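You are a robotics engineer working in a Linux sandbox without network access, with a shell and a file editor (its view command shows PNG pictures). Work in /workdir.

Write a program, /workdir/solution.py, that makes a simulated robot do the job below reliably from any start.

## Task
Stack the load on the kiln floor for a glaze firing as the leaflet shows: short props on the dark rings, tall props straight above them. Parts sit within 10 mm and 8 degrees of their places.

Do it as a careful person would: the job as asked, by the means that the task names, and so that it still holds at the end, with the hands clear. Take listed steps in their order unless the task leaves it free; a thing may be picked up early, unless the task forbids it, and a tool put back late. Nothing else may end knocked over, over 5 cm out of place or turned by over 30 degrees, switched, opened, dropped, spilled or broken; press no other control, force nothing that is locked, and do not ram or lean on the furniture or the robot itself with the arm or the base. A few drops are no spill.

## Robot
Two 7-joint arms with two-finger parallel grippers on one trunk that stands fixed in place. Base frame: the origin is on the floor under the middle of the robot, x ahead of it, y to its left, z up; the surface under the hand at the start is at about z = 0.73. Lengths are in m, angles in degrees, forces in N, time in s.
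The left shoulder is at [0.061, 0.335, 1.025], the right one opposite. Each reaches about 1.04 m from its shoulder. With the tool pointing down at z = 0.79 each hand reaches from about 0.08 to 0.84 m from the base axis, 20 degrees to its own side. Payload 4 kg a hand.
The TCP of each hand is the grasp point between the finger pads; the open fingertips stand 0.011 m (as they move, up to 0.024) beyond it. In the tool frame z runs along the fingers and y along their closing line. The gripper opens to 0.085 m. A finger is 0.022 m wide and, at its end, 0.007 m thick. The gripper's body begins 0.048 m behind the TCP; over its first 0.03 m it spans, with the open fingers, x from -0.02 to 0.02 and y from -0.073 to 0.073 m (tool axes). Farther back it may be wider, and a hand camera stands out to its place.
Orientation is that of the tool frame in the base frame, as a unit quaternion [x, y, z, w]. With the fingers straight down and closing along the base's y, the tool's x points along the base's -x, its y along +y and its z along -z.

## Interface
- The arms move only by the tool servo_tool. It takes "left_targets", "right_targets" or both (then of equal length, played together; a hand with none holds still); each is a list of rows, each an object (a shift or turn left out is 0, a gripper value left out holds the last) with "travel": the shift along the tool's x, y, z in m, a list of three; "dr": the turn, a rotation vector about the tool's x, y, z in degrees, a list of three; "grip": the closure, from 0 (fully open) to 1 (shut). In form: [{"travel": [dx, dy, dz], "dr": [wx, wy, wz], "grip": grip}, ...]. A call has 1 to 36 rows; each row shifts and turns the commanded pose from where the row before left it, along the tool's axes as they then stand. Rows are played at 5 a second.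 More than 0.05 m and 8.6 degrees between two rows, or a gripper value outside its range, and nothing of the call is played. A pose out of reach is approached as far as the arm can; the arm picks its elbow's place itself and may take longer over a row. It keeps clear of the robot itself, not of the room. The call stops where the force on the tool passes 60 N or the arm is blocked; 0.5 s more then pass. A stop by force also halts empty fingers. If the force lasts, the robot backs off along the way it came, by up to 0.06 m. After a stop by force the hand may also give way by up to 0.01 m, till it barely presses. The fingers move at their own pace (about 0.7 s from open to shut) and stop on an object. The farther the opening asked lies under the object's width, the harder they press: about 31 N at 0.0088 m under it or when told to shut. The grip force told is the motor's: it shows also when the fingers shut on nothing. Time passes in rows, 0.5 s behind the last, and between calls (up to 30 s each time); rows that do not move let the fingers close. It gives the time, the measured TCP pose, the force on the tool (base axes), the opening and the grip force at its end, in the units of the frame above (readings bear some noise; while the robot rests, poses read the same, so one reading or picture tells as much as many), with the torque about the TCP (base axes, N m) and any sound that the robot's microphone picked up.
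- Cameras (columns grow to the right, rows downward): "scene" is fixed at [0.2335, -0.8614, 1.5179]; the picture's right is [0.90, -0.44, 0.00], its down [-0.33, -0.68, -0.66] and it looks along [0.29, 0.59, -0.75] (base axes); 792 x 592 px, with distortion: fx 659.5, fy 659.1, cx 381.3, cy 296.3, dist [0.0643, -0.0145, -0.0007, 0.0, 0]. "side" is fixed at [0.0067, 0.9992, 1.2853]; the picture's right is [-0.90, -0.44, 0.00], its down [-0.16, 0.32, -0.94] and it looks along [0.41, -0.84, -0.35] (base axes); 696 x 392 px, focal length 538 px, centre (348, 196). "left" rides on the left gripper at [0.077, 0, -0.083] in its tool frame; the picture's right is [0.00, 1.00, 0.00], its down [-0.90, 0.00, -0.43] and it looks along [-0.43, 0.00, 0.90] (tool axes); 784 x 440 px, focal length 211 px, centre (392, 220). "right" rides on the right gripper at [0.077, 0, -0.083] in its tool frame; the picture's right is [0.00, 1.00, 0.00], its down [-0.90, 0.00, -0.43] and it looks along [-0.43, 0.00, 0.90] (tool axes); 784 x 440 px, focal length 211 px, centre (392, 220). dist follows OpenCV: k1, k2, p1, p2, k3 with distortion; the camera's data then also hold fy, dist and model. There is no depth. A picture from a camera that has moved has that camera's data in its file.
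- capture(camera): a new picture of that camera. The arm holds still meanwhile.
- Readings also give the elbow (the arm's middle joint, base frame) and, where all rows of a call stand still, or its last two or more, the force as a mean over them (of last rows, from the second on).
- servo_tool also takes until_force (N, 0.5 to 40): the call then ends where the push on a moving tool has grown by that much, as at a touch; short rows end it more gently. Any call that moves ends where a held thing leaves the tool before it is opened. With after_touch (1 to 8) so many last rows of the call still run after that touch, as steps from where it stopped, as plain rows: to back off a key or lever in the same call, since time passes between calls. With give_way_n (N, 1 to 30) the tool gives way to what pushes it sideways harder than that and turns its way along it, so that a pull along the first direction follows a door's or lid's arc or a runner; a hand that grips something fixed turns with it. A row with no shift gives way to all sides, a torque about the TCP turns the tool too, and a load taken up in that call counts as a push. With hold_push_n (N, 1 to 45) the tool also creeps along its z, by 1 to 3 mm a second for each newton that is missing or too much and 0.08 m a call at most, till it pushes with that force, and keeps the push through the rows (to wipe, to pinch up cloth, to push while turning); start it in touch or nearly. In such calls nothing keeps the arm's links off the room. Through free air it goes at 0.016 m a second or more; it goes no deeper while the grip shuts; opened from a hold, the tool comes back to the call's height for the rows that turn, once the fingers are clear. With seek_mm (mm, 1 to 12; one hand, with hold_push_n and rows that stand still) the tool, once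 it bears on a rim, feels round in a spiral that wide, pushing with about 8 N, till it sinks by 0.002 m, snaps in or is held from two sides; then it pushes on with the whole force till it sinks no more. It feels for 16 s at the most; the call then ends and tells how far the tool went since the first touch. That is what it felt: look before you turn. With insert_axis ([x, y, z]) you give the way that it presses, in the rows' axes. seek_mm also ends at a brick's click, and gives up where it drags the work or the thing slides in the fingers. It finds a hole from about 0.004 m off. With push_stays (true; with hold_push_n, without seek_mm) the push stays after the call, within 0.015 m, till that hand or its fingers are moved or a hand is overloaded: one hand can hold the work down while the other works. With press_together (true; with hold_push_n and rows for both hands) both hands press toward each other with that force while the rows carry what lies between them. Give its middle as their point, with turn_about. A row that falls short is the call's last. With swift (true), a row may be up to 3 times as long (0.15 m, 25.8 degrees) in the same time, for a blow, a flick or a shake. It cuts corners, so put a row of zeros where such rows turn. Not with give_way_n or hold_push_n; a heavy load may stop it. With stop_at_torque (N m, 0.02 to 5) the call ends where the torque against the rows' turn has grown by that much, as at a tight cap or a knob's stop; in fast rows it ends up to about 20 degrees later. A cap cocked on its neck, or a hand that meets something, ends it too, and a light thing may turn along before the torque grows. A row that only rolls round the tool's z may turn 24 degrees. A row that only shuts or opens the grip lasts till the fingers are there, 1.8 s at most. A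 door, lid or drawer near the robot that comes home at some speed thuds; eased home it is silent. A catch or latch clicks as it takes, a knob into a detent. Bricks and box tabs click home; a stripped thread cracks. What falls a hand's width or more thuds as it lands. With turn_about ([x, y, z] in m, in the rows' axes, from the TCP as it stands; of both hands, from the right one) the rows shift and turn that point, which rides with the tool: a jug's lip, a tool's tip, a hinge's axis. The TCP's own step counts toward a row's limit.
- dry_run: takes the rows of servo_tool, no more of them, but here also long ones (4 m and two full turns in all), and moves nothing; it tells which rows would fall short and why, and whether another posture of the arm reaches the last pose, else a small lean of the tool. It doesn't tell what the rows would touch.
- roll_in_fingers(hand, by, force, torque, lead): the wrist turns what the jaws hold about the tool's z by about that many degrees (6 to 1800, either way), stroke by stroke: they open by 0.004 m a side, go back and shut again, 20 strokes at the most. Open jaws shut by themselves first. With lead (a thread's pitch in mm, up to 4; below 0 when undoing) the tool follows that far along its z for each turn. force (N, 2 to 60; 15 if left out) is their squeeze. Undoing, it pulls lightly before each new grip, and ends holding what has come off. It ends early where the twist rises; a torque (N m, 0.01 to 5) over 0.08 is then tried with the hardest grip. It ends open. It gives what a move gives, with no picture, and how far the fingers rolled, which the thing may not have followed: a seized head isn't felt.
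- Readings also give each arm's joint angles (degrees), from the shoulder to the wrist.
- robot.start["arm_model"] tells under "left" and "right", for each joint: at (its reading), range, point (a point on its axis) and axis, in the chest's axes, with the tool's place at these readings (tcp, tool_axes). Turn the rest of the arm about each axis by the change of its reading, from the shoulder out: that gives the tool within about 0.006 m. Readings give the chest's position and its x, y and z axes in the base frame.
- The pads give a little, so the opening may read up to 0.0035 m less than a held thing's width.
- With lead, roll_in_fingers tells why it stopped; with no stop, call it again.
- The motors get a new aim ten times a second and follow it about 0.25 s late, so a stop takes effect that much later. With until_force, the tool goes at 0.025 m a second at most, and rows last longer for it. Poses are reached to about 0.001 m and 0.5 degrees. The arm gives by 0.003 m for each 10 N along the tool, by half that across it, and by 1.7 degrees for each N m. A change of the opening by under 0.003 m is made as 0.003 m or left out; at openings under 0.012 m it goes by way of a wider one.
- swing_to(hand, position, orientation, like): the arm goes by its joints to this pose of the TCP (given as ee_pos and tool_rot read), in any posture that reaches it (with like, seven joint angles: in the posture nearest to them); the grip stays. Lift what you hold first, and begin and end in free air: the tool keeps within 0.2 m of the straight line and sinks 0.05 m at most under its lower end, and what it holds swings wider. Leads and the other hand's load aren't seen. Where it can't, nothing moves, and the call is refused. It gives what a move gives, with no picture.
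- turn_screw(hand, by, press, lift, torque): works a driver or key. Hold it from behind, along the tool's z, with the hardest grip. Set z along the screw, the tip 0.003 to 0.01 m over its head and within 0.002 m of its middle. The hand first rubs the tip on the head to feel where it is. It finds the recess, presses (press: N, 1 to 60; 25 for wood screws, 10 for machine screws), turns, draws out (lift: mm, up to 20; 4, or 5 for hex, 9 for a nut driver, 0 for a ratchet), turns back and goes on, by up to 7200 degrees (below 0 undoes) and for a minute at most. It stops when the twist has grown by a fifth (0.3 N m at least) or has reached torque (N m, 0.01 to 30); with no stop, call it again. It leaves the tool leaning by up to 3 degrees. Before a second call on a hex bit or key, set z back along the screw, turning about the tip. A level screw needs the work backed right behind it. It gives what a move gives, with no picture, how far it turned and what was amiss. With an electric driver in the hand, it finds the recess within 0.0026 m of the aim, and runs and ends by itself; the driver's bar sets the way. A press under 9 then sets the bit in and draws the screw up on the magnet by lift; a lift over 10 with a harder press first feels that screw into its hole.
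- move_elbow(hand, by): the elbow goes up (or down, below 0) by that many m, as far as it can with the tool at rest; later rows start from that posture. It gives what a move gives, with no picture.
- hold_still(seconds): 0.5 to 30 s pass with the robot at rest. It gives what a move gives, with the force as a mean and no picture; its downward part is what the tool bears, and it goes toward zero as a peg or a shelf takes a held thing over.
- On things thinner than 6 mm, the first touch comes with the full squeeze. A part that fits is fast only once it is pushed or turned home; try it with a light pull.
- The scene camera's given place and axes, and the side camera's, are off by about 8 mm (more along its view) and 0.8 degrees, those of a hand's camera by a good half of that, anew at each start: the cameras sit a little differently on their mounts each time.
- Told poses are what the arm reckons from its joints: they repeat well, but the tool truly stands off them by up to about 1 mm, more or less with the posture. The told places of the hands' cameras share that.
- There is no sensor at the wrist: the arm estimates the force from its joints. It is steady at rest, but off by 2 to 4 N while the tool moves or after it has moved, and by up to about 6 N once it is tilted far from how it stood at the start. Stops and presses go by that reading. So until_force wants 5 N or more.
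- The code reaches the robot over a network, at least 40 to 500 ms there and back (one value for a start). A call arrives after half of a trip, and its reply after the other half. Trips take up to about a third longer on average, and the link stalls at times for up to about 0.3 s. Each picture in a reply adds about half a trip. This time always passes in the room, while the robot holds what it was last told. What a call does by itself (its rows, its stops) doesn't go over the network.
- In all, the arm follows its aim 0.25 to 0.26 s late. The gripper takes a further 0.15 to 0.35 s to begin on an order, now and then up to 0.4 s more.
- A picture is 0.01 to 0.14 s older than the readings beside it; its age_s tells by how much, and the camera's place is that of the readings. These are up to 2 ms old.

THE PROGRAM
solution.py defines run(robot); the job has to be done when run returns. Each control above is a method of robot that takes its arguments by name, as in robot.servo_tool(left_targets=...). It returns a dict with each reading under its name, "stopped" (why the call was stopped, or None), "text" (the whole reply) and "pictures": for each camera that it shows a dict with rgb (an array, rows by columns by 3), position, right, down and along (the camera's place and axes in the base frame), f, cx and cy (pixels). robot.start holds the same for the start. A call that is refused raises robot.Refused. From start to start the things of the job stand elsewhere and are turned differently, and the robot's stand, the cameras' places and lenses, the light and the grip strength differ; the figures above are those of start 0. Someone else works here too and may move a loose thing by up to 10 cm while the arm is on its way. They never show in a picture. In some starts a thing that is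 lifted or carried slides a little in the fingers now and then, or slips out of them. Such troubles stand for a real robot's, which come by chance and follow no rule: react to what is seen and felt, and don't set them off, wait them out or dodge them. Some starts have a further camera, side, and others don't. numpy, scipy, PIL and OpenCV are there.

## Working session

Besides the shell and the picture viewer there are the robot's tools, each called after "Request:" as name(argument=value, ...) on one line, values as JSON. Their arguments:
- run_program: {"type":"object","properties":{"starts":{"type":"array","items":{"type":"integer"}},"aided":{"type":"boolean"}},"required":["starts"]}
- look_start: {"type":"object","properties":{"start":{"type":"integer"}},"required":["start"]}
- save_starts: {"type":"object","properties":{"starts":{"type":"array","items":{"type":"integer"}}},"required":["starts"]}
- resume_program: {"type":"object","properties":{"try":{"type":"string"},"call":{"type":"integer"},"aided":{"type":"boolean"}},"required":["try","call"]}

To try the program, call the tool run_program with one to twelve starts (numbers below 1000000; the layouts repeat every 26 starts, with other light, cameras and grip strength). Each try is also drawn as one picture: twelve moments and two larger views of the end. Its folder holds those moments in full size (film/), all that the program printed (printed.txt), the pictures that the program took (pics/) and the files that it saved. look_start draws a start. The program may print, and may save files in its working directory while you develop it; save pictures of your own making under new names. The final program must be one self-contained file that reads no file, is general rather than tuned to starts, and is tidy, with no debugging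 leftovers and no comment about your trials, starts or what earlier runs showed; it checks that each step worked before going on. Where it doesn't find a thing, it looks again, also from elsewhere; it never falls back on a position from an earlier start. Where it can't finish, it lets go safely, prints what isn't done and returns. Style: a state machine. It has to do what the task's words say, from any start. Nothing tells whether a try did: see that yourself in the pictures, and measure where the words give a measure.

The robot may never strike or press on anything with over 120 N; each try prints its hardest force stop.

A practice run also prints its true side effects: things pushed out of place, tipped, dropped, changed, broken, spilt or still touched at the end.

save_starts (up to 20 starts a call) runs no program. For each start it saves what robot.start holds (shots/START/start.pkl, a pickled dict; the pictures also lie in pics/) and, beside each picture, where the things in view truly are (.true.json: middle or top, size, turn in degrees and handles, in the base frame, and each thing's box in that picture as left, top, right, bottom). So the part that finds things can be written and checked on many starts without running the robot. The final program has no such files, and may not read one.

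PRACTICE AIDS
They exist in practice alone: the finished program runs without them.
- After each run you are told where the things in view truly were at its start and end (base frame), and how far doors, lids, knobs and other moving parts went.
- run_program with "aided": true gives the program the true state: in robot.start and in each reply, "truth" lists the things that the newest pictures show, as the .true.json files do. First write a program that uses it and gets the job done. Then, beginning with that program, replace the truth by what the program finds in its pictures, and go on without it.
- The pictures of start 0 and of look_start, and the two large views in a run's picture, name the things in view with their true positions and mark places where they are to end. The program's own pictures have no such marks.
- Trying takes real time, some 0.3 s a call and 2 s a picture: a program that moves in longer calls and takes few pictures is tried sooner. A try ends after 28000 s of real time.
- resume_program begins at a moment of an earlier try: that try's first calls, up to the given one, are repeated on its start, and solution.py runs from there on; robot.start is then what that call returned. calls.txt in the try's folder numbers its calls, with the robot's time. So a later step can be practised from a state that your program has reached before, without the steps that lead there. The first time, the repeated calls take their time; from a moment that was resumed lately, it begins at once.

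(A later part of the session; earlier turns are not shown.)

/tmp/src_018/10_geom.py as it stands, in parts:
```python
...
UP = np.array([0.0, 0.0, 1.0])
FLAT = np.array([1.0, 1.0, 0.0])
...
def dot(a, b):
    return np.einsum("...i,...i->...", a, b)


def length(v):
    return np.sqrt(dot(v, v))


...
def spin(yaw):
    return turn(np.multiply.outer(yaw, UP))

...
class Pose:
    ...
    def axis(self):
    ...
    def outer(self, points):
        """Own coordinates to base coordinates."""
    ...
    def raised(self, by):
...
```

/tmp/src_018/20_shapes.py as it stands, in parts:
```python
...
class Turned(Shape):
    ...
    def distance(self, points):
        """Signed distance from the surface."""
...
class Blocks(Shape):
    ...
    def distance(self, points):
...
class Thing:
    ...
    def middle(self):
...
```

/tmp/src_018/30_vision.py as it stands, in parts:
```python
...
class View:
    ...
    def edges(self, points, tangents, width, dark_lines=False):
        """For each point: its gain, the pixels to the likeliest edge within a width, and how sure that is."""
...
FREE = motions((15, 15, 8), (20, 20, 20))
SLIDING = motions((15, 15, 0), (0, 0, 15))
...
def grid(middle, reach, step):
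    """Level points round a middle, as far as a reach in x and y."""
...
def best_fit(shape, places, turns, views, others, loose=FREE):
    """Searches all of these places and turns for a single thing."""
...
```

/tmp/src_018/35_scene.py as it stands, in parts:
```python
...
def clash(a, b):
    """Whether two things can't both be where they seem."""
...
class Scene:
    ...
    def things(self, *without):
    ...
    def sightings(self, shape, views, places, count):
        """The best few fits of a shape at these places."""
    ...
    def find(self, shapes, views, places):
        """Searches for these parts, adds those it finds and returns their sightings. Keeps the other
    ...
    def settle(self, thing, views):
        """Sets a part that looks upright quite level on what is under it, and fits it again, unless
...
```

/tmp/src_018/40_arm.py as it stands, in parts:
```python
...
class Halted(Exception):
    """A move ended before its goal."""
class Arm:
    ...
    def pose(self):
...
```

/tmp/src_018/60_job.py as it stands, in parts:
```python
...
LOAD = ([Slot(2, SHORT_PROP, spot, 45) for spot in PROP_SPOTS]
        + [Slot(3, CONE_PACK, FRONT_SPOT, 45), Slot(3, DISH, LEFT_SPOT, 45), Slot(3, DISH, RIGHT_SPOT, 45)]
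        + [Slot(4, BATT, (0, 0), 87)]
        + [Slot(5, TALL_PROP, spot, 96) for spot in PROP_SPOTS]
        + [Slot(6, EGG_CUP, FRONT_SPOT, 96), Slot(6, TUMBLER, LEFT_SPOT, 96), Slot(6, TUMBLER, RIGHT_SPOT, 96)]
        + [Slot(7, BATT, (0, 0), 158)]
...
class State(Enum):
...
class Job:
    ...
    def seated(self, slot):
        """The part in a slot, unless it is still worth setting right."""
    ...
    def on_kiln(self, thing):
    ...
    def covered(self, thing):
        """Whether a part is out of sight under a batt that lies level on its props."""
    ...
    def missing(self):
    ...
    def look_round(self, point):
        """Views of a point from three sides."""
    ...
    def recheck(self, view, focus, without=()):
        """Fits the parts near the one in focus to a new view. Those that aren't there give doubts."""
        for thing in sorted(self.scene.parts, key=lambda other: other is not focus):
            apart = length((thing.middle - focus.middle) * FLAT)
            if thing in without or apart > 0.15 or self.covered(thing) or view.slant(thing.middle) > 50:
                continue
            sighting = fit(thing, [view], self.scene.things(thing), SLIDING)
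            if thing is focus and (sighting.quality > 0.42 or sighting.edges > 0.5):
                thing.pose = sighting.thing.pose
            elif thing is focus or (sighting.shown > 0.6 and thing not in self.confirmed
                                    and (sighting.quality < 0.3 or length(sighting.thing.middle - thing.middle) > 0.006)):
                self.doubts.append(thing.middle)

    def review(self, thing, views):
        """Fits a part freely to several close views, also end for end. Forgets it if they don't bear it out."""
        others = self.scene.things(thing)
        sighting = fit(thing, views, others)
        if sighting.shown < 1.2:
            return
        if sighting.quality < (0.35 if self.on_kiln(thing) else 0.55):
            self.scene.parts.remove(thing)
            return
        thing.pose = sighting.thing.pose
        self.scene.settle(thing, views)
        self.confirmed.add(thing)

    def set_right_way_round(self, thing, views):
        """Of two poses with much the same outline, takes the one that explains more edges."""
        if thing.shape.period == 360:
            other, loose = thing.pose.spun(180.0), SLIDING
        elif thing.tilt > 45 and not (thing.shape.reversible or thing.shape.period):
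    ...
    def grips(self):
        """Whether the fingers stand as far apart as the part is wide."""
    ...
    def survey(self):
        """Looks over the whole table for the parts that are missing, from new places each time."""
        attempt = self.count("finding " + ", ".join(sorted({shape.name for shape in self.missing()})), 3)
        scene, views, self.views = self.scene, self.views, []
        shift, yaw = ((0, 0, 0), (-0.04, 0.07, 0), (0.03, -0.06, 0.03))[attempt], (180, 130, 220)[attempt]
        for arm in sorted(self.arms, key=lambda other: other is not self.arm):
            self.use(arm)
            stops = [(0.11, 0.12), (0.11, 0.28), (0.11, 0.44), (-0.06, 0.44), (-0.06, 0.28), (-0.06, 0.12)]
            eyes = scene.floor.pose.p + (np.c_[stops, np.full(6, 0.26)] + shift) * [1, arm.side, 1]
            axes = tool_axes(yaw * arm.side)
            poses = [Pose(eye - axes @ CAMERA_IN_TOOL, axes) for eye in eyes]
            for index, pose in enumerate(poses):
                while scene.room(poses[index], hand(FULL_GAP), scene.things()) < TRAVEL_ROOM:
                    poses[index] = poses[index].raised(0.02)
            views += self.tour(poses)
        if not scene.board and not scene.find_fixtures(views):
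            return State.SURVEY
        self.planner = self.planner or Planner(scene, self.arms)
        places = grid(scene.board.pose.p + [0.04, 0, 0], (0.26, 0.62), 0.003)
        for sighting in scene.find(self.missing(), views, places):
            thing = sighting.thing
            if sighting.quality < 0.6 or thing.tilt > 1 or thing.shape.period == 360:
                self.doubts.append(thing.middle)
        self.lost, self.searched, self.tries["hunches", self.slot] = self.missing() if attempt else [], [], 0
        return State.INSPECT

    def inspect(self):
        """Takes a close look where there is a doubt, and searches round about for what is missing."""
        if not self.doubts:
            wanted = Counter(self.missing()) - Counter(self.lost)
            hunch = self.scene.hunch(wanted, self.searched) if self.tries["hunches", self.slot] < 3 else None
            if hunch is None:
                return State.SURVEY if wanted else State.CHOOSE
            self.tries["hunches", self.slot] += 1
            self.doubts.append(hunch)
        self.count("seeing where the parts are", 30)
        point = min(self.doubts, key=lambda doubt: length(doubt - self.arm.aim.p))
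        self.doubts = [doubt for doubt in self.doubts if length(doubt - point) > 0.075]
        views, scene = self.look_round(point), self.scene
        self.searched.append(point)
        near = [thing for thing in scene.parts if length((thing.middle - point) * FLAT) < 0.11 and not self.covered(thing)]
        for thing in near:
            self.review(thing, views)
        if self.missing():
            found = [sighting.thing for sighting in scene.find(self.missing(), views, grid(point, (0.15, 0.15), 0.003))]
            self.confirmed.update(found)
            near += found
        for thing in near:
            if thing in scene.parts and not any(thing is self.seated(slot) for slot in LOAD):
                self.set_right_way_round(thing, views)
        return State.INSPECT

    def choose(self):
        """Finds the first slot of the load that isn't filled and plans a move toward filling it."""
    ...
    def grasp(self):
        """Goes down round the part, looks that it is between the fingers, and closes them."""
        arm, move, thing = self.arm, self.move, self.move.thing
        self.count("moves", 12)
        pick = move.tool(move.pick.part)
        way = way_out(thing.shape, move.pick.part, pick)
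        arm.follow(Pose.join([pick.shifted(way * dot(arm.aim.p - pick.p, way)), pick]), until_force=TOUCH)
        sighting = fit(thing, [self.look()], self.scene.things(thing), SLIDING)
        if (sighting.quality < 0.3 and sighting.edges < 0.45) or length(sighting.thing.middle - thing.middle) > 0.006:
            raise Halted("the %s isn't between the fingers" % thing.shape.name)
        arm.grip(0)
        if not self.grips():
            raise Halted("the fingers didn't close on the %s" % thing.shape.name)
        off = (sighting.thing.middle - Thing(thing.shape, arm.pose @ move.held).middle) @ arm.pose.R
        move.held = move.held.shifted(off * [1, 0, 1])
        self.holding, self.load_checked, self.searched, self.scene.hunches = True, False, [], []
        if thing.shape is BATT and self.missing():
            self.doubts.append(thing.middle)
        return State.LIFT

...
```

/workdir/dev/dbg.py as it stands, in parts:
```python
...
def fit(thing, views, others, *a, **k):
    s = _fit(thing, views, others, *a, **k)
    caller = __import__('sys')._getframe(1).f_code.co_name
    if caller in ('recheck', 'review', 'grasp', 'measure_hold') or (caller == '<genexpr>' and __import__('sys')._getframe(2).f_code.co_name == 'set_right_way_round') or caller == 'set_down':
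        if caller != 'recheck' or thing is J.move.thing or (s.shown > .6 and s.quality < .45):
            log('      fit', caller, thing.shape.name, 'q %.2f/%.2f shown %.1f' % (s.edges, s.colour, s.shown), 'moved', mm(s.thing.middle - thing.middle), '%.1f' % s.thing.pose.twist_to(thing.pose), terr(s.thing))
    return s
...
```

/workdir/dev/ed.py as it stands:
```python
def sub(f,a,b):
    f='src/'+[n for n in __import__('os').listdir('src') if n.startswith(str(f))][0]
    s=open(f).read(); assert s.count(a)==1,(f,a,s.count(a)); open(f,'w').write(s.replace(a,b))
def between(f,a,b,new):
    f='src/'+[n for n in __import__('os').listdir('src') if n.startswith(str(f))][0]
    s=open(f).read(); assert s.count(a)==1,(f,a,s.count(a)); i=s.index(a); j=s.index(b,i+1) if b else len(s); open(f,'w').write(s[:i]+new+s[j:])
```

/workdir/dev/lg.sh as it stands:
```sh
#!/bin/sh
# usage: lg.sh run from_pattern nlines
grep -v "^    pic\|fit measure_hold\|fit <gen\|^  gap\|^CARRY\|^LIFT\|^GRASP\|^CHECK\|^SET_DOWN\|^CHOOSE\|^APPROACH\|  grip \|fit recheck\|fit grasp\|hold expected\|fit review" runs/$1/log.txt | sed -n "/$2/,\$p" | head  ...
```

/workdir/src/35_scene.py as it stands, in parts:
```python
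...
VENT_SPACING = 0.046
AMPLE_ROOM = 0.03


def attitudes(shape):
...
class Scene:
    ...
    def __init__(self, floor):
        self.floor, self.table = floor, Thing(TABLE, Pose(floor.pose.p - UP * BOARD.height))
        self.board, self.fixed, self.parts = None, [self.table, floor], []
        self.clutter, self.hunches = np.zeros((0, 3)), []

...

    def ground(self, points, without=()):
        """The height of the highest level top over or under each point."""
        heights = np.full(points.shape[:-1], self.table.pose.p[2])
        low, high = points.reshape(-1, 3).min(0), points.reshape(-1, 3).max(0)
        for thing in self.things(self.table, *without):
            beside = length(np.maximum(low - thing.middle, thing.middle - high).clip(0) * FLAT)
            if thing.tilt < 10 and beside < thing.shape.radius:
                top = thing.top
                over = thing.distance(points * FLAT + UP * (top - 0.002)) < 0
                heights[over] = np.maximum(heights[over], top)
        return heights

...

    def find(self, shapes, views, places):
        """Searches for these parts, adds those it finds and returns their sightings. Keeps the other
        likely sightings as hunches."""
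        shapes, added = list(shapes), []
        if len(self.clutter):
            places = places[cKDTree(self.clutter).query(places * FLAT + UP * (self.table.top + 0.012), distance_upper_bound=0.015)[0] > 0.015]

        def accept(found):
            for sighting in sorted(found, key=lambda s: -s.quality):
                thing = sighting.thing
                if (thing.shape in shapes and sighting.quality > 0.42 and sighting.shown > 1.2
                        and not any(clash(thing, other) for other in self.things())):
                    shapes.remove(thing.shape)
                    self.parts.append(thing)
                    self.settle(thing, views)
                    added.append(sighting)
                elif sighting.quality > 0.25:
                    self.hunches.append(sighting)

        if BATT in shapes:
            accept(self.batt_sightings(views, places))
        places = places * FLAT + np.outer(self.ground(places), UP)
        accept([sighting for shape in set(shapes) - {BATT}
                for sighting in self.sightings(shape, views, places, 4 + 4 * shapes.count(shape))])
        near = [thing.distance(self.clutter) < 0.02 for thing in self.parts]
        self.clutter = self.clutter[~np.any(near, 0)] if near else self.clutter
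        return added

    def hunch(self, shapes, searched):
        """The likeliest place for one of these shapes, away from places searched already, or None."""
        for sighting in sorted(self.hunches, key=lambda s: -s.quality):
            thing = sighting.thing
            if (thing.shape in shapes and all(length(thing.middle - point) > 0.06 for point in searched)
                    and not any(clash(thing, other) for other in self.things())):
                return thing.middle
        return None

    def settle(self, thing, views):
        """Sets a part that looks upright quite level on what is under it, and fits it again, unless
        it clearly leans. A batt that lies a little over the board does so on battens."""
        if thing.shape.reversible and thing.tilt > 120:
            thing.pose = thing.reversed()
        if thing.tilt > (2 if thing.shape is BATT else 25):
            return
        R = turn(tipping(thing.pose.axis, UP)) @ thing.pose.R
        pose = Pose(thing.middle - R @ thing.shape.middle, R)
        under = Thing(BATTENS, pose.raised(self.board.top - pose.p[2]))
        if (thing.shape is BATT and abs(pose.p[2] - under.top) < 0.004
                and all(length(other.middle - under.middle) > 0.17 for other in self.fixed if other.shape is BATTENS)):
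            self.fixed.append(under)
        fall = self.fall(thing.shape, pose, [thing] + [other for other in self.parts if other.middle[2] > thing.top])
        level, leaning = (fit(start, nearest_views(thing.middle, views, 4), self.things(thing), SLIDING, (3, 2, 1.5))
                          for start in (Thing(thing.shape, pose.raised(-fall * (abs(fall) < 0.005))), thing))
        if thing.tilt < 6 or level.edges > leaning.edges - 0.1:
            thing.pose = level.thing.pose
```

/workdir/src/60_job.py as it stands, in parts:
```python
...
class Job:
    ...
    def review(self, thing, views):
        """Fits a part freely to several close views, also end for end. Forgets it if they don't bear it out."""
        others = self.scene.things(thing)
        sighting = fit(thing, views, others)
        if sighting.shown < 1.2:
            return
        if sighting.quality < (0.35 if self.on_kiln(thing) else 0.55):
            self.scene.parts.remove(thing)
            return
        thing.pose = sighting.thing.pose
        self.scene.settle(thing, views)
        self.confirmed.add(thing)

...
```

View /workdir/view/a.png

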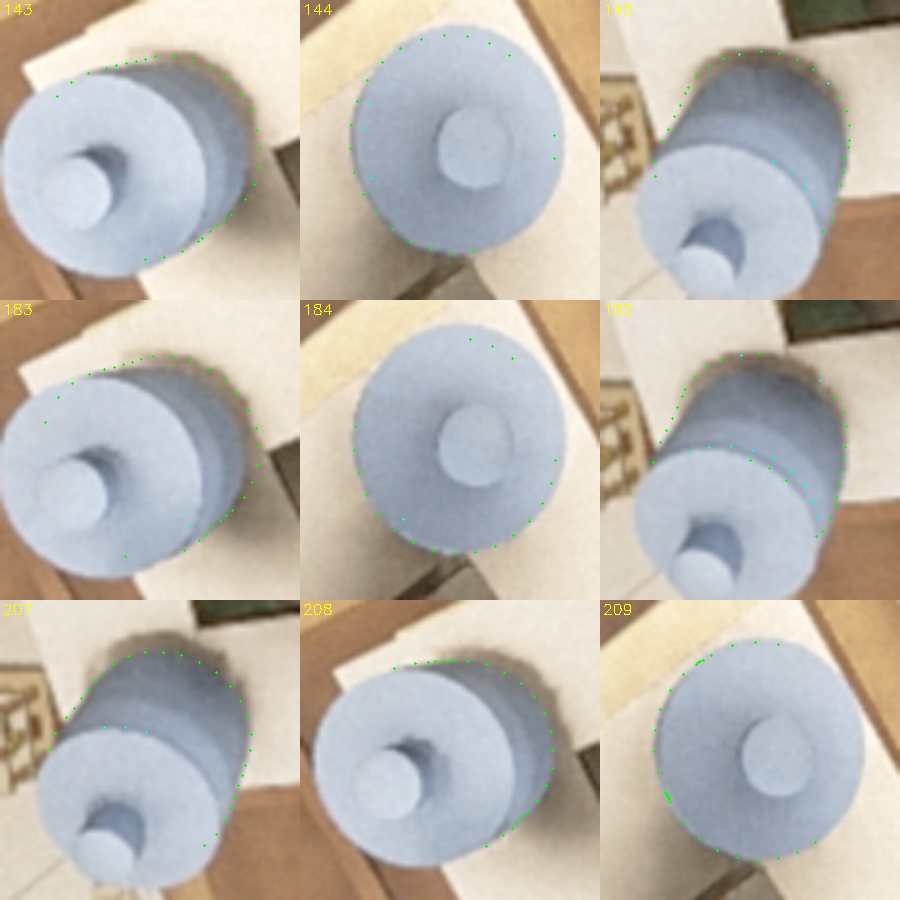

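```bash
cd /workdir && python3 - <<'E'
exec(open('dev/ed.py').read())
sub(35,"pose.raised(-fall * (abs(fall) < 0.005))","pose.raised(-fall * (-0.009 < fall < 0.005))")
sub(60,'''        """Fits a part freely to several close views, also end for end. Forgets it if they don't bear it out."""
        others = self.scene.things(thing)
        sighting = fit(thing, views, others)
''','''        """Fits a part to several close views. Forgets it if they don't bear it out."""
        sighting = max((fit(thing, views, self.scene.things(thing), loose) for loose in (FREE, SLIDING)), key=lambda s: s.edges)
''')
E
sh dev/lg.sh 018_start59 "TEST DROP vented\|TEST DROP batt" 110 190
```

```text
  TEST DROP batt [489.2,138.6,949.2]
  !! Halted test drop
RECOVER t=771 call 343
INSPECT t=775 call 345
  missing ['tall prop', 'tumbler']
INSPECT t=792 call 351
  missing ['egg cup', 'tumbler']
INSPECT t=807 call 357
  missing ['egg cup', 'tumbler']
SURVEY t=807 call 357
  missing ['egg cup', 'tumbler']
INSPECT t=867 call 382
  missing ['egg cup', 'tumbler']
INSPECT t=884 call 388
  missing ['egg cup', 'tumbler']
INSPECT t=899 call 394
  missing ['egg cup', 'tumbler']
SURVEY t=899 call 394
  missing ['egg cup', 'tumbler']
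INSPECT t=959 call 419
  missing ['egg cup', 'tumbler']
INSPECT t=959 call 419
INSPECT t=978 call 425
  plan tumbler [495.5,-64.1,860.0] tilt 0 left VIA [355.5,287.3,740.6] cost 1.0+1.2 lean 15/15 open 24/24 ease 45/25
  cpu 16
INSPECT t=1004 call 429
INSPECT t=1019 call 435
  plan tumbler [495.6,-63.9,860.0] tilt 0 left VIA [355.5,287.3,740.6] cost 1.0+1.2 lean 15/15 open 24/24 ease 45/25
INSPECT t=1055 call 451
INSPECT t=1055 call 451
INSPECT t=1074 call 457
  plan egg cup [427.8,-26.1,856.0] tilt 0 left VIA [385.5,-177.7,740.6] cost 0.3+0.9 lean 0/0 open 24/24 ease 47/47
  cpu 12
INSPECT t=1110 call 472
INSPECT t=1110 call 472
INSPECT t=1126 call 478
  plan tall prop [418.5,-69.2,866.1] tilt 0 left VIA [415.5,-252.7,740.6] cost 0.3+2.1 lean 0/0 open 24/24 ease 51/26
  cpu 11
INSPECT t=1165 call 493
INSPECT t=1165 call 493
INSPECT t=1182 call 499
  plan tumbler [477.9,24.8,860.0] tilt 0 left VIA [430.5,257.3,740.6] cost 0.4+1.0 lean 0/0 open 24/24 ease 44/18
  cpu 11
INSPECT t=1220 call 514
INSPECT t=1220 call 514
INSPECT t=1237 call 520
  plan batt [468.5,-6.7,830.6] tilt 0 right VIA [504.4,-253.2,748.6] cost 5.1+1.0 lean 0/0 open 10/10 ease 44/25
  cpu 11
INSPECT t=1285 call 536
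INSPECT t=1285 call 536
  missing ['cone pack', 'batt', 'tall prop', 'tall prop']
INSPECT t=1303 call 542
  missing ['cone pack', 'batt', 'tall prop', 'tall prop']
SURVEY t=1303 call 542
  missing ['cone pack', 'batt']
  cpu 5
INSPECT t=1366 call 567
  missing ['cone pack', 'batt']
INSPECT t=1384 call 573
  missing ['cone pack', 'batt']
SURVEY t=1384 call 573
  missing ['cone pack', 'batt']
INSPECT t=1459 call 600
  missing ['cone pack', 'batt']
SURVEY t=1459 call 600
  missing ['cone pack', 'batt']
INSPECT t=1519 call 625
  missing ['cone pack', 'batt']
    dry: left hand would fall short: row 26, 27, 28, 29 (row 26: the arm would meet the other arm; short by 0.053 m and 7.0 degrees; no clear posture reaches the last pose from here; it does
  plan salt dish [462.2,-40.6,806.7] tilt 144 left VIA [342.6,-357.7,762.6] cost 1.7+5.0 lean 9/45 open 24/24 ease 49/23
  cpu 15
  plan short prop [410.3,-24.4,796.2] tilt 91 right VIA [340.7,-342.9,753.5] cost 4.8+2.1 lean 15/15 open 24/24 ease 41/21
  cpu 15
INSPECT t=1587 call 643
  missing ['cone pack', 'batt']
  plan salt dish [462.2,-40.6,806.7] tilt 144 right VIA [286.4,353.1,762.6] cost 1.6+6.0 lean 9/45 open 24/24 ease 47/15
  cpu 4
INSPECT t=1598 call 647
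  missing ['cone pack', 'batt']
INSPECT t=1612 call 653
  missing ['cone pack', 'batt']
  plan salt dish [462.9,-41.7,805.4] tilt 155 right VIA [286.4,353.1,762.6] cost 17.2+4.4 lean 37/30 open 16/24 ease 32/18
  cpu 5
    call 662 servo_tool stopped: stopped in row 2 (right hand): the held thing left the tool; the commanded pose is now the measured one | ["right joints allow a turn about the tool's z of: 
  !! Halted the fingers didn't close on the salt dish
RECOVER t=1644 call 662
INSPECT t=1648 call 664
  missing ['batt']
INSPECT t=1662 call 670
  missing ['batt']
  plan short prop [415.2,-68.9,805.1] tilt 0 right  [423.7,67.5,785.6] cost 2.0+0.9 lean 15/15 open 24/24 ease 50/47
INSPECT t=1690 call 685
  missing ['batt']
  plan cone pack [426.4,-38.8,801.6] tilt 0 right VIA [295.5,242.3,740.6] cost 0.8+1.5 lean 0/0 open 24/24 ease 32/47
INSPECT t=1720 call 700
  missing ['batt']
  plan salt dish [468.0,-33.4,804.0] tilt 87 left VIA [496.4,248.1,762.6] cost 2.8+1.2 lean 3/0 open 24/24 ease 42/25
  cpu 5
INSPECT t=1767 call 718
INSPECT t=1784 call 724
  !! Stuck no way to get the short prop into its place
FINISH t=1784 call 724
END short prop [-3.3,-2.0,0.0] 0.0
END short prop [0.0,0.1,0.0] 0.0
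END salt dish [4.7,4.4,0.0] 0.0
```

View /workdir/runs/018_start59/film.png

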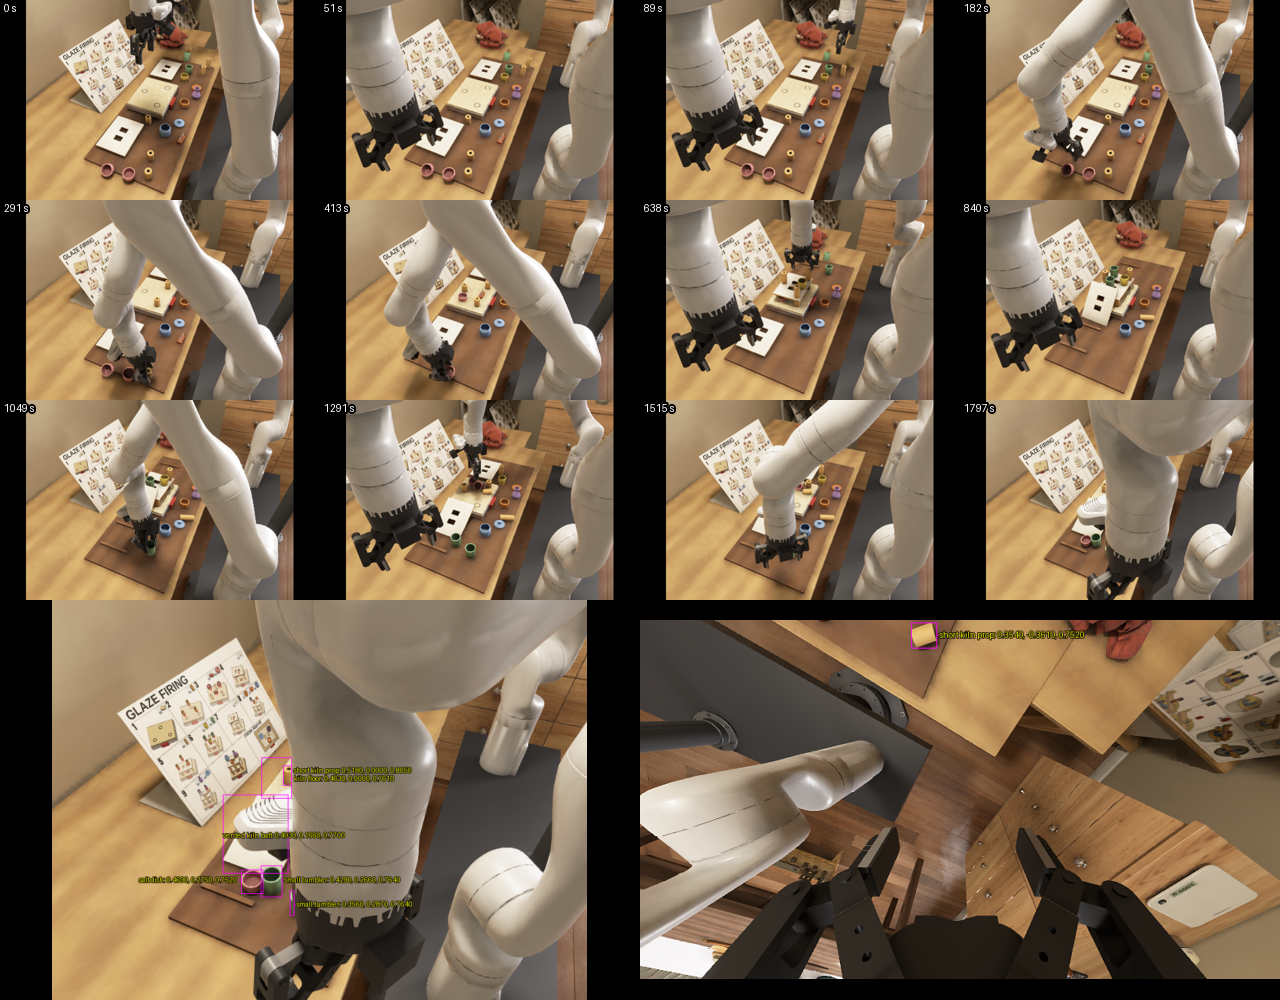

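```bash
cd /workdir && sed -n '/TEST DROP batt/,$p' runs/018_start59/log.txt | head -120 | cut -c1-170 | grep -v "fit <gen"
```

```text
  TEST DROP batt [489.2,138.6,949.2]
  !! Halted test drop
RECOVER t=771 call 343
  grip 32 off plan [18.0,-137.2,-31.5] 0.3 then [0.0,0.0,0.0] 0.0
INSPECT t=775 call 345
    pic 122 call 347
    pic 123 call 349
    pic 124 call 351
      fit review tumbler q 0.10/0.06 shown 2.4 moved [1.7,-1.9,-3.3] 3.6  err[22.9,37.7,-3.3] tilt 4/0
      fit review tall prop q 0.21/0.08 shown 2.2 moved [4.6,0.1,5.0] 2.5  err[-87.0,77.8,5.1] tilt 2/0
  missing ['tall prop', 'tumbler']
INSPECT t=792 call 351
    pic 125 call 353
    pic 126 call 355
    pic 127 call 357
      fit review batt q 0.44/0.64 shown 2.2 moved [0.0,-1.0,3.4] 5.3  err[0.3,9.1,4.0] tilt 5/0 dyaw 0.3
      fit review egg cup q 0.22/0.30 shown 2.6 moved [5.5,-0.3,6.2] 9.2  err[5.0,28.4,6.2] tilt 9/0
      fit review tumbler q 0.40/0.87 shown 2.8 moved [-0.3,-3.4,3.2] 3.3  err[2.3,6.2,3.2] tilt 3/0
      fit review tall prop q 0.45/0.68 shown 2.5 moved [1.7,0.8,-1.0] 1.0  err[5.8,7.6,-0.9] tilt 1/0
      fit review tall prop q 0.35/0.64 shown 2.5 moved [0.9,-1.7,-1.0] 1.2  err[1.7,9.6,-0.9] tilt 1/0
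      fit review batt q 0.90/0.93 shown 3.0 moved [-0.0,0.0,0.4] 0.1  err[-0.4,1.3,0.7] tilt 49/49 dyaw -0.5
  missing ['egg cup', 'tumbler']
INSPECT t=807 call 357
  missing ['egg cup', 'tumbler']
SURVEY t=807 call 357
    pic 128 call 359
    pic 129 call 361
    pic 130 call 363
    pic 131 call 365
    pic 132 call 367
    pic 133 call 369
    pic 134 call 372
    pic 135 call 374
    pic 136 call 376
    pic 137 call 378
    pic 138 call 380
    pic 139 call 382
  missing ['egg cup', 'tumbler']
INSPECT t=867 call 382
    pic 140 call 384
    pic 141 call 386
    pic 142 call 388
      fit review batt q 0.39/0.69 shown 2.3 moved [-0.7,-2.0,0.7] 3.8  err[-0.4,7.1,4.7] tilt 4/0 dyaw -0.8
      fit review short prop q 0.00/0.00 shown 0.0 moved [0.0,0.0,0.0] 0.0  err[1.5,3.9,0.1] tilt 0/0
      fit review short prop q 0.00/0.00 shown 0.0 moved [0.0,0.0,0.0] 0.0  err[-0.5,1.1,0.1] tilt 0/0
      fit review short prop q 0.00/0.00 shown 0.0 moved [0.0,0.0,0.0] 0.0  err[-0.3,0.8,0.1] tilt 0/0
      fit review salt dish q 0.00/0.00 shown 0.0 moved [0.0,0.0,0.0] 0.0  err[-0.0,1.1,0.0] tilt 0/0
      fit review tumbler q 0.74/1.00 shown 2.7 moved [-2.3,-3.7,-3.0] 0.3  err[-0.8,1.2,0.2] tilt 0/0
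      fit review tall prop q 0.38/0.88 shown 2.0 moved [-4.3,-4.6,-1.2] 12.0  err[1.0,2.8,-2.1] tilt 12/0
      fit review cone pack q 0.00/0.00 shown 0.0 moved [0.0,0.0,0.0] 0.0  err[0.1,0.6,0.6] tilt 0/0 dyaw -0.1
      fit review salt dish q 0.48/0.45 shown 0.2 moved [0.8,2.9,-0.4] 5.2  err[0.5,3.5,-0.4] tilt 5/0
      fit review batt q 0.82/0.90 shown 3.0 moved [0.5,-0.0,0.8] 0.3  err[0.1,1.3,1.5] tilt 49/49 dyaw -0.5
      fit review tall prop q 0.53/0.18 shown 1.1 moved [-2.3,6.8,1.1] 4.3  err[26.5,8.8,-69.4] tilt 97/0
      fit review tall prop q 0.40/0.19 shown 1.1 moved [-3.0,-2.7,6.4] 2.1  err[25.3,-25.3,-62.7] tilt 95/0
  missing ['egg cup', 'tumbler']
INSPECT t=884 call 388
    pic 143 call 390
    pic 144 call 392
    pic 145 call 394
      fit review batt q 0.52/0.78 shown 2.5 moved [-0.0,-5.2,-0.6] 9.9  err[-0.4,1.9,4.2] tilt 8/0 dyaw -0.8
      fit review short prop q 0.00/0.00 shown 0.0 moved [0.0,0.0,0.0] 0.0  err[1.5,3.9,0.1] tilt 0/0
      fit review short prop q 0.00/0.00 shown 0.0 moved [0.0,0.0,0.0] 0.0  err[-0.5,1.1,0.1] tilt 0/0
      fit review tumbler q 0.69/1.00 shown 3.0 moved [0.9,-0.1,-0.5] 0.6  err[0.0,1.0,-0.3] tilt 1/0
      fit review tall prop q 0.82/0.97 shown 3.0 moved [1.0,-0.0,2.5] 0.5  err[-0.2,1.1,0.4] tilt 0/0
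      fit review cone pack q 0.00/0.00 shown 0.0 moved [0.0,0.0,0.0] 0.0  err[0.1,0.6,0.6] tilt 0/0 dyaw -0.1
      fit review salt dish q 0.00/0.00 shown 0.0 moved [0.0,0.0,0.0] 0.0  err[-0.3,0.5,0.0] tilt 0/0
      fit review tall prop q 0.58/0.18 shown 0.8 moved [-0.9,5.6,0.9] 14.3  err[27.9,7.6,-69.6] tilt 78/0
      fit review tall prop q 0.62/0.00 shown 0.6 moved [0.2,-1.1,-10.7] 15.5  err[28.6,-23.7,-79.9] tilt 78/0
  missing ['egg cup', 'tumbler']
INSPECT t=899 call 394
  missing ['egg cup', 'tumbler']
SURVEY t=899 call 394
    pic 146 call 396
    pic 147 call 398
    pic 148 call 400
    pic 149 call 402
    pic 150 call 404
    pic 151 call 406
    pic 152 call 409
    pic 153 call 411
    pic 154 call 413
    pic 155 call 415
    pic 156 call 417
    pic 157 call 419
  missing ['egg cup', 'tumbler']
INSPECT t=959 call 419
  missing ['egg cup', 'tumbler']
CHOOSE t=959 call 419
INSPECT t=959 call 419
    pic 158 call 421
    pic 159 call 423
    pic 160 call 425
      fit review batt q 0.62/0.59 shown 2.3 moved [-0.1,-0.5,-4.0] 8.3  err[-0.5,1.4,0.1] tilt 0/0 dyaw -0.5
      fit review short prop q 0.00/0.00 shown 0.0 moved [0.0,0.0,0.0] 0.0  err[1.5,3.9,0.1] tilt 0/0
      fit review short prop q 0.00/0.00 shown 0.0 moved [0.0,0.0,0.0] 0.0  err[-0.5,1.1,0.1] tilt 0/0
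      fit review short prop q 0.00/0.00 shown 0.0 moved [0.0,0.0,0.0] 0.0  err[-0.3,0.8,0.1] tilt 0/0
      fit review salt dish q 0.00/0.00 shown 0.0 moved [0.0,0.0,0.0] 0.0  err[-0.0,1.1,0.0] tilt 0/0
      fit review tumbler q 0.86/0.97 shown 2.7 moved [-0.4,-0.2,0.3] 0.3  err[-0.5,0.9,0.0] tilt 0/0
      fit review tall prop q 0.79/0.92 shown 3.0 moved [-0.3,-0.3,-1.0] 0.1  err[-0.5,0.8,-0.6] tilt 0/0
      fit review cone pack q 0.00/0.00 shown 0.0 moved [0.0,0.0,0.0] 0.0  err[0.1,0.6,0.6] tilt 0/0 dyaw -0.1
      fit review salt dish q 0.00/0.00 shown 0.0 moved [0.0,0.0,0.0] 0.0  err[-0.3,0.5,0.0] tilt 0/0
      fit review batt q 0.83/0.93 shown 2.9 moved [-0.6,-0.3,-1.1] 0.4  err[-0.4,1.0,0.5] tilt 49/49 dyaw -0.5
      fit review tall prop q 0.51/0.00 shown 0.4 moved [-2.4,-2.0,-7.1] 14.7  err[26.5,0.0,-77.6] tilt 106/0
      fit review tall prop q 0.53/0.07 shown 0.6 moved [-0.2,0.2,-5.0] 1.6  err[28.2,-22.4,-74.2] tilt 94/0
INSPECT t=978 call 425
CHOOSE t=978 call 425
  plan tumbler [495.5,-64.1,860.0] tilt 0 left VIA [355.5,287.3,740.6] cost 1.0+1.2 lean 15/15 open 24/24 ease 45/25
  cpu 16
APPROACH t=978 call 427
    pic 161 call 429
      fit recheck tumbler q 0.80/1.00 shown 1.0 moved [0.1,-0.3,0.0] 0.0  err[-0.4,0.6,0.0] tilt 0/0
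      fit recheck tumbler q 0.25/0.75 shown 1.0 moved [-3.2,-2.2,0.0] 2.2  err[-6.5,8.0,5.6] tilt 145/0
INSPECT t=1004 call 429
    pic 162 call 431
    pic 163 call 433
    pic 164 call 435
      fit review batt q 0.75/0.66 shown 1.8 moved [0.1,0.0,-0.1] 0.2  err[-0.4,1.5,0.5] tilt 0/0 dyaw -0.4
      fit review tumbler q 0.79/0.97 shown 2.8 moved [0.0,0.4,0.2] 0.5  err[-0.4,1.0,0.2] tilt 1/0
```

```bash
cd /workdir && python3 - <<'E'
exec(open('dev/ed.py').read())
sub(35,'''        """The height of the highest level top over or under each point."""''','''        """The height of the highest top, level or nearly, over or under each point."""''')
sub(35,'''                top = thing.top
                over = thing.distance(points * FLAT + UP * (top - 0.002)) < 0
                heights[over] = np.maximum(heights[over], top)
''','''                axis = thing.pose.axis
                top = (dot(thing.pose.p - points * FLAT, axis) + thing.shape.height) / axis[2]
                over = thing.distance(points * FLAT + np.multiply.outer(top - 0.002, UP)) < 0
                heights = np.where(over, np.maximum(heights, top), heights)
''')
sub(35,"self.clutter, self.hunches = np.zeros((0, 3)), []","self.clutter, self.hunches, self.phantoms = np.zeros((0, 3)), [], []")
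sub(35,'''    def ground(self, points, without=()):''','''    def possible(self, thing, *without):
        """Whether a thing can be where it seems: in no other thing, nor where the fingers found nothing."""
        return not any(clash(thing, other) for other in self.things(*without) + self.phantoms)

    def ground(self, points, without=()):''')
sub(35,'''                if (thing.shape in shapes and sighting.quality > 0.42 and sighting.shown > 1.2
                        and not any(clash(thing, other) for other in self.things())):
''','''                if thing.shape in shapes and sighting.quality > 0.42 and sighting.shown > 1.2 and self.possible(thing):
''')
sub(35,'''            if (thing.shape in shapes and all(length(thing.middle - point) > 0.06 for point in searched)
                    and not any(clash(thing, other) for other in self.things())):
''','''            if thing.shape in shapes and all(length(thing.middle - point) > 0.06 for point in searched) and self.possible(thing):
''')
sub(60,'''        """Fits a part to several close views. Forgets it if they don't bear it out."""
        sighting = max((fit(thing, views, self.scene.things(thing), loose) for loose in (FREE, SLIDING)), key=lambda s: s.edges)
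        if sighting.shown < 1.2:
            return
''','''        """Fits a part to several close views, also if it has been nudged. Forgets it if they don't bear it out."""
        others = self.scene.things(thing)
        sighting = max((fit(thing, views, others, loose) for loose in (FREE, SLIDING)), key=lambda other: other.edges)
        if sighting.shown < 1.2:
            return
        if sighting.quality < 0.6:
            turns = spin(np.arange(-12.0, 13, 3) if thing.shape.period or thing.tilt > 10 else [0.0]) @ thing.pose.R
            nudged = best_fit(thing.shape, grid(thing.pose.p, (0.024, 0.024), 0.002), turns, views, others)
            if nudged.quality > sighting.quality + 0.1 and nudged.shown > 1.2 and self.scene.possible(nudged.thing, thing):
                sighting = nudged
''')
between(60,'''        near = [thing for thing in scene.parts if length((thing.middle - point) * FLAT) < 0.11 and not self.covered(thing)]
''','''        for thing in near:
            if thing in scene.parts and not any''','''        known = sorted(scene.parts, key=lambda thing: thing.middle[2])
        near = self.search(point, views)
        count = len(scene.parts)
        for thing in known + near:
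            if length((thing.middle - point) * FLAT) < 0.11 and not self.covered(thing):
                self.review(thing, views)
                near.append(thing)
        if len(scene.parts) < count or self.missing():
            near += self.search(point, views)
''')
E
sed -n '/def inspect/,/def choose/p' src/60_job.py; cat dev/ed.py
```

```text
    def inspect(self):
        """Takes a close look where there is a doubt, and searches round about for what is missing."""
        if not self.doubts:
            wanted = Counter(self.missing()) - Counter(self.lost)
            hunch = self.scene.hunch(wanted, self.searched) if self.tries["hunches", self.slot] < 3 else None
            if hunch is None:
                return State.SURVEY if wanted else State.CHOOSE
            self.tries["hunches", self.slot] += 1
            self.doubts.append(hunch)
        self.count("seeing where the parts are", 30)
        point = min(self.doubts, key=lambda doubt: length(doubt - self.arm.aim.p))
        self.doubts = [doubt for doubt in self.doubts if length(doubt - point) > 0.075]
        views, scene = self.look_round(point), self.scene
        self.searched.append(point)
        known = sorted(scene.parts, key=lambda thing: thing.middle[2])
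        near = self.search(point, views)
        count = len(scene.parts)
        for thing in known + near:
            if length((thing.middle - point) * FLAT) < 0.11 and not self.covered(thing):
                self.review(thing, views)
                near.append(thing)
        if len(scene.parts) < count or self.missing():
            near += self.search(point, views)
        for thing in near:
            if thing in scene.parts and not any(thing is self.seated(slot) for slot in LOAD):
                self.set_right_way_round(thing, views)
        return State.INSPECT

    def choose(self):
def sub(f,a,b):
    f='src/'+[n for n in __import__('os').listdir('src') if n.startswith(str(f))][0]
    s=open(f).read(); assert s.count(a)==1,(f,a,s.count(a)); open(f,'w').write(s.replace(a,b))
def between(f,a,b,new):
    f='src/'+[n for n in __import__('os').listdir('src') if n.startswith(str(f))][0]
    s=open(f).read(); assert s.count(a)==1,(f,a,s.count(a)); i=s.index(a); j=s.index(b,i+1) if b else len(s); open(f,'w').write(s[:i]+new+s[j:])
```

```bash
cd /workdir && python3 - <<'E'
exec(open('dev/ed.py').read())
between(60,'''        views, scene = self.look_round(point), self.scene
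''','''    def choose(self):''','''        views = self.look_round(point)
        self.searched.append(point)
        self.search(point, views, CLEARLY_SEEN)
        for thing in sorted(self.scene.parts, key=lambda other: other.middle[2]):
            if length((thing.middle - point) * FLAT) < 0.11 and not self.covered(thing):
                self.review(thing, views)
        self.search(point, views, SEEN)
        return State.INSPECT

''')
sub(60,'''        if sighting.quality < (0.35 if self.on_kiln(thing) else 0.55):
            self.scene.parts.remove(thing)
            return
        thing.pose = sighting.thing.pose
        self.scene.settle(thing, views)
        self.confirmed.add(thing)

    def set_right_way_round(self, thing, views):
        """Of two poses with much the same outline, takes the one that explains more edges."""
        if thing.shape.period == 360:
''','''        if sighting.quality < (0.35 if self.on_kiln(thing) else CLEARLY_SEEN):
            self.scene.parts.remove(thing)
            return
        thing.pose = sighting.thing.pose
        self.scene.settle(thing, views)
        self.confirm(thing, views)

    def search(self, point, views, least):
        """Searches close views round a point for the parts that are missing."""
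        if self.missing():
            for sighting in self.scene.find(self.missing(), views, grid(point, (0.15, 0.15), 0.003), least):
                self.confirm(sighting.thing, views)

    def confirm(self, thing, views):
        """Notes a part as seen from close by. Where it would look much the same the other way round,
        takes the way that explains more edges."""
        self.confirmed.add(thing)
        if thing.shape.period == 360 and not any(thing is self.seated(slot) for slot in LOAD):
''')
sub(60,"scene.find(self.missing(), views, places):","scene.find(self.missing(), views, places, SEEN):")
sub(60,"(sighting.quality > 0.42 or sighting.edges > 0.5)","(sighting.quality > SEEN or sighting.edges > 0.5)")
sub(35,"def find(self, shapes, views, places):","def find(self, shapes, views, places, least):")
sub(35,'''        """Searches for these parts, adds those it finds and returns their sightings. Keeps the other
        likely sightings as hunches."""''','''        """Searches for these parts, adds those it finds with some least quality and returns their
        sightings. Keeps the other likely sightings as hunches."""''')
sub(35,"sighting.quality > 0.42 and","sighting.quality > least and")
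sub(35,"AMPLE_ROOM = 0.03\n","AMPLE_ROOM = 0.03\nSEEN, CLEARLY_SEEN = 0.42, 0.55\n")
sub(60,'''        if not self.grips():
            raise Halted("the fingers didn't close on the %s" % thing.shape.name)
''','''        if not self.grips():
            if arm.gap < 0.004:
                self.scene.parts.remove(thing)
                self.scene.phantoms.append(thing)
            raise Halted("the fingers didn't close on the %s" % thing.shape.name)
''')
E
sed -i "s/== 'set_right_way_round'/== 'confirm'/; s/if caller in ('recheck', 'review', 'grasp', 'measure_hold') or (caller == '<genexpr>' and __import__('sys')._getframe(2).f_code.co_name == 'confirm')/if caller == '<genexpr>' and __import__('sys')._getframe(2).f_code.co_name == 'review' and a[0] is FREE: caller = 'review'\n    if caller in ('recheck', 'review', 'grasp', 'measure_hold') or (caller == '<genexpr>' and __import__('sys')._getframe(2).f_code.co_name == 'confirm')/" dev/dbg.py; grep -n "caller" dev/dbg.py | cut -c1-150; sed -n '/def review/,/def grips/p' src/60_job.py
```

```text
39:    caller = __import__('sys')._getframe(1).f_code.co_name
40:    if caller == '<genexpr>' and __import__('sys')._getframe(2).f_code.co_name == 'review' and a[0] is FREE: caller = 'review'
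41:    if caller in ('recheck', 'review', 'grasp', 'measure_hold') or (caller == '<genexpr>' and __import__('sys')._getframe(2).f_code.co_name == 'con
42:        if caller != 'recheck' or thing is J.move.thing or (s.shown > .6 and s.quality < .45):
43:            log('      fit', caller, thing.shape.name, 'q %.2f/%.2f shown %.1f' % (s.edges, s.colour, s.shown), 'moved', mm(s.thing.middle - thing.
    def review(self, thing, views):
        """Fits a part to several close views, also if it has been nudged. Forgets it if they don't bear it out."""
        others = self.scene.things(thing)
        sighting = max((fit(thing, views, others, loose) for loose in (FREE, SLIDING)), key=lambda other: other.edges)
        if sighting.shown < 1.2:
            return
        if sighting.quality < 0.6:
            turns = spin(np.arange(-12.0, 13, 3) if thing.shape.period or thing.tilt > 10 else [0.0]) @ thing.pose.R
            nudged = best_fit(thing.shape, grid(thing.pose.p, (0.024, 0.024), 0.002), turns, views, others)
            if nudged.quality > sighting.quality + 0.1 and nudged.shown > 1.2 and self.scene.possible(nudged.thing, thing):
                sighting = nudged
        if sighting.quality < (0.35 if self.on_kiln(thing) else CLEARLY_SEEN):
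            self.scene.parts.remove(thing)
            return
        thing.pose = sighting.thing.pose
        self.scene.settle(thing, views)
        self.confirm(thing, views)

    def search(self, point, views, least):
        """Searches close views round a point for the parts that are missing."""
        if self.missing():
            for sighting in self.scene.find(self.missing(), views, grid(point, (0.15, 0.15), 0.003), least):
                self.confirm(sighting.thing, views)

    def confirm(self, thing, views):
        """Notes a part as seen from close by. Where it would look much the same the other way round,
        takes the way that explains more edges."""
        self.confirmed.add(thing)
        if thing.shape.period == 360 and not any(thing is self.seated(slot) for slot in LOAD):
            other, loose = thing.pose.spun(180.0), SLIDING
        elif thing.tilt > 45 and not (thing.shape.reversible or thing.shape.period):
            other, loose = thing.reversed(), FREE
        else:
            return
        best = max((fit(Thing(thing.shape, pose), views, self.scene.things(thing), loose) for pose in (thing.pose, other)),
                   key=lambda sighting: (sighting.quality - 0.5) * sighting.points)
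        thing.pose = best.thing.pose
        self.scene.settle(thing, views)

    def grips(self):
```

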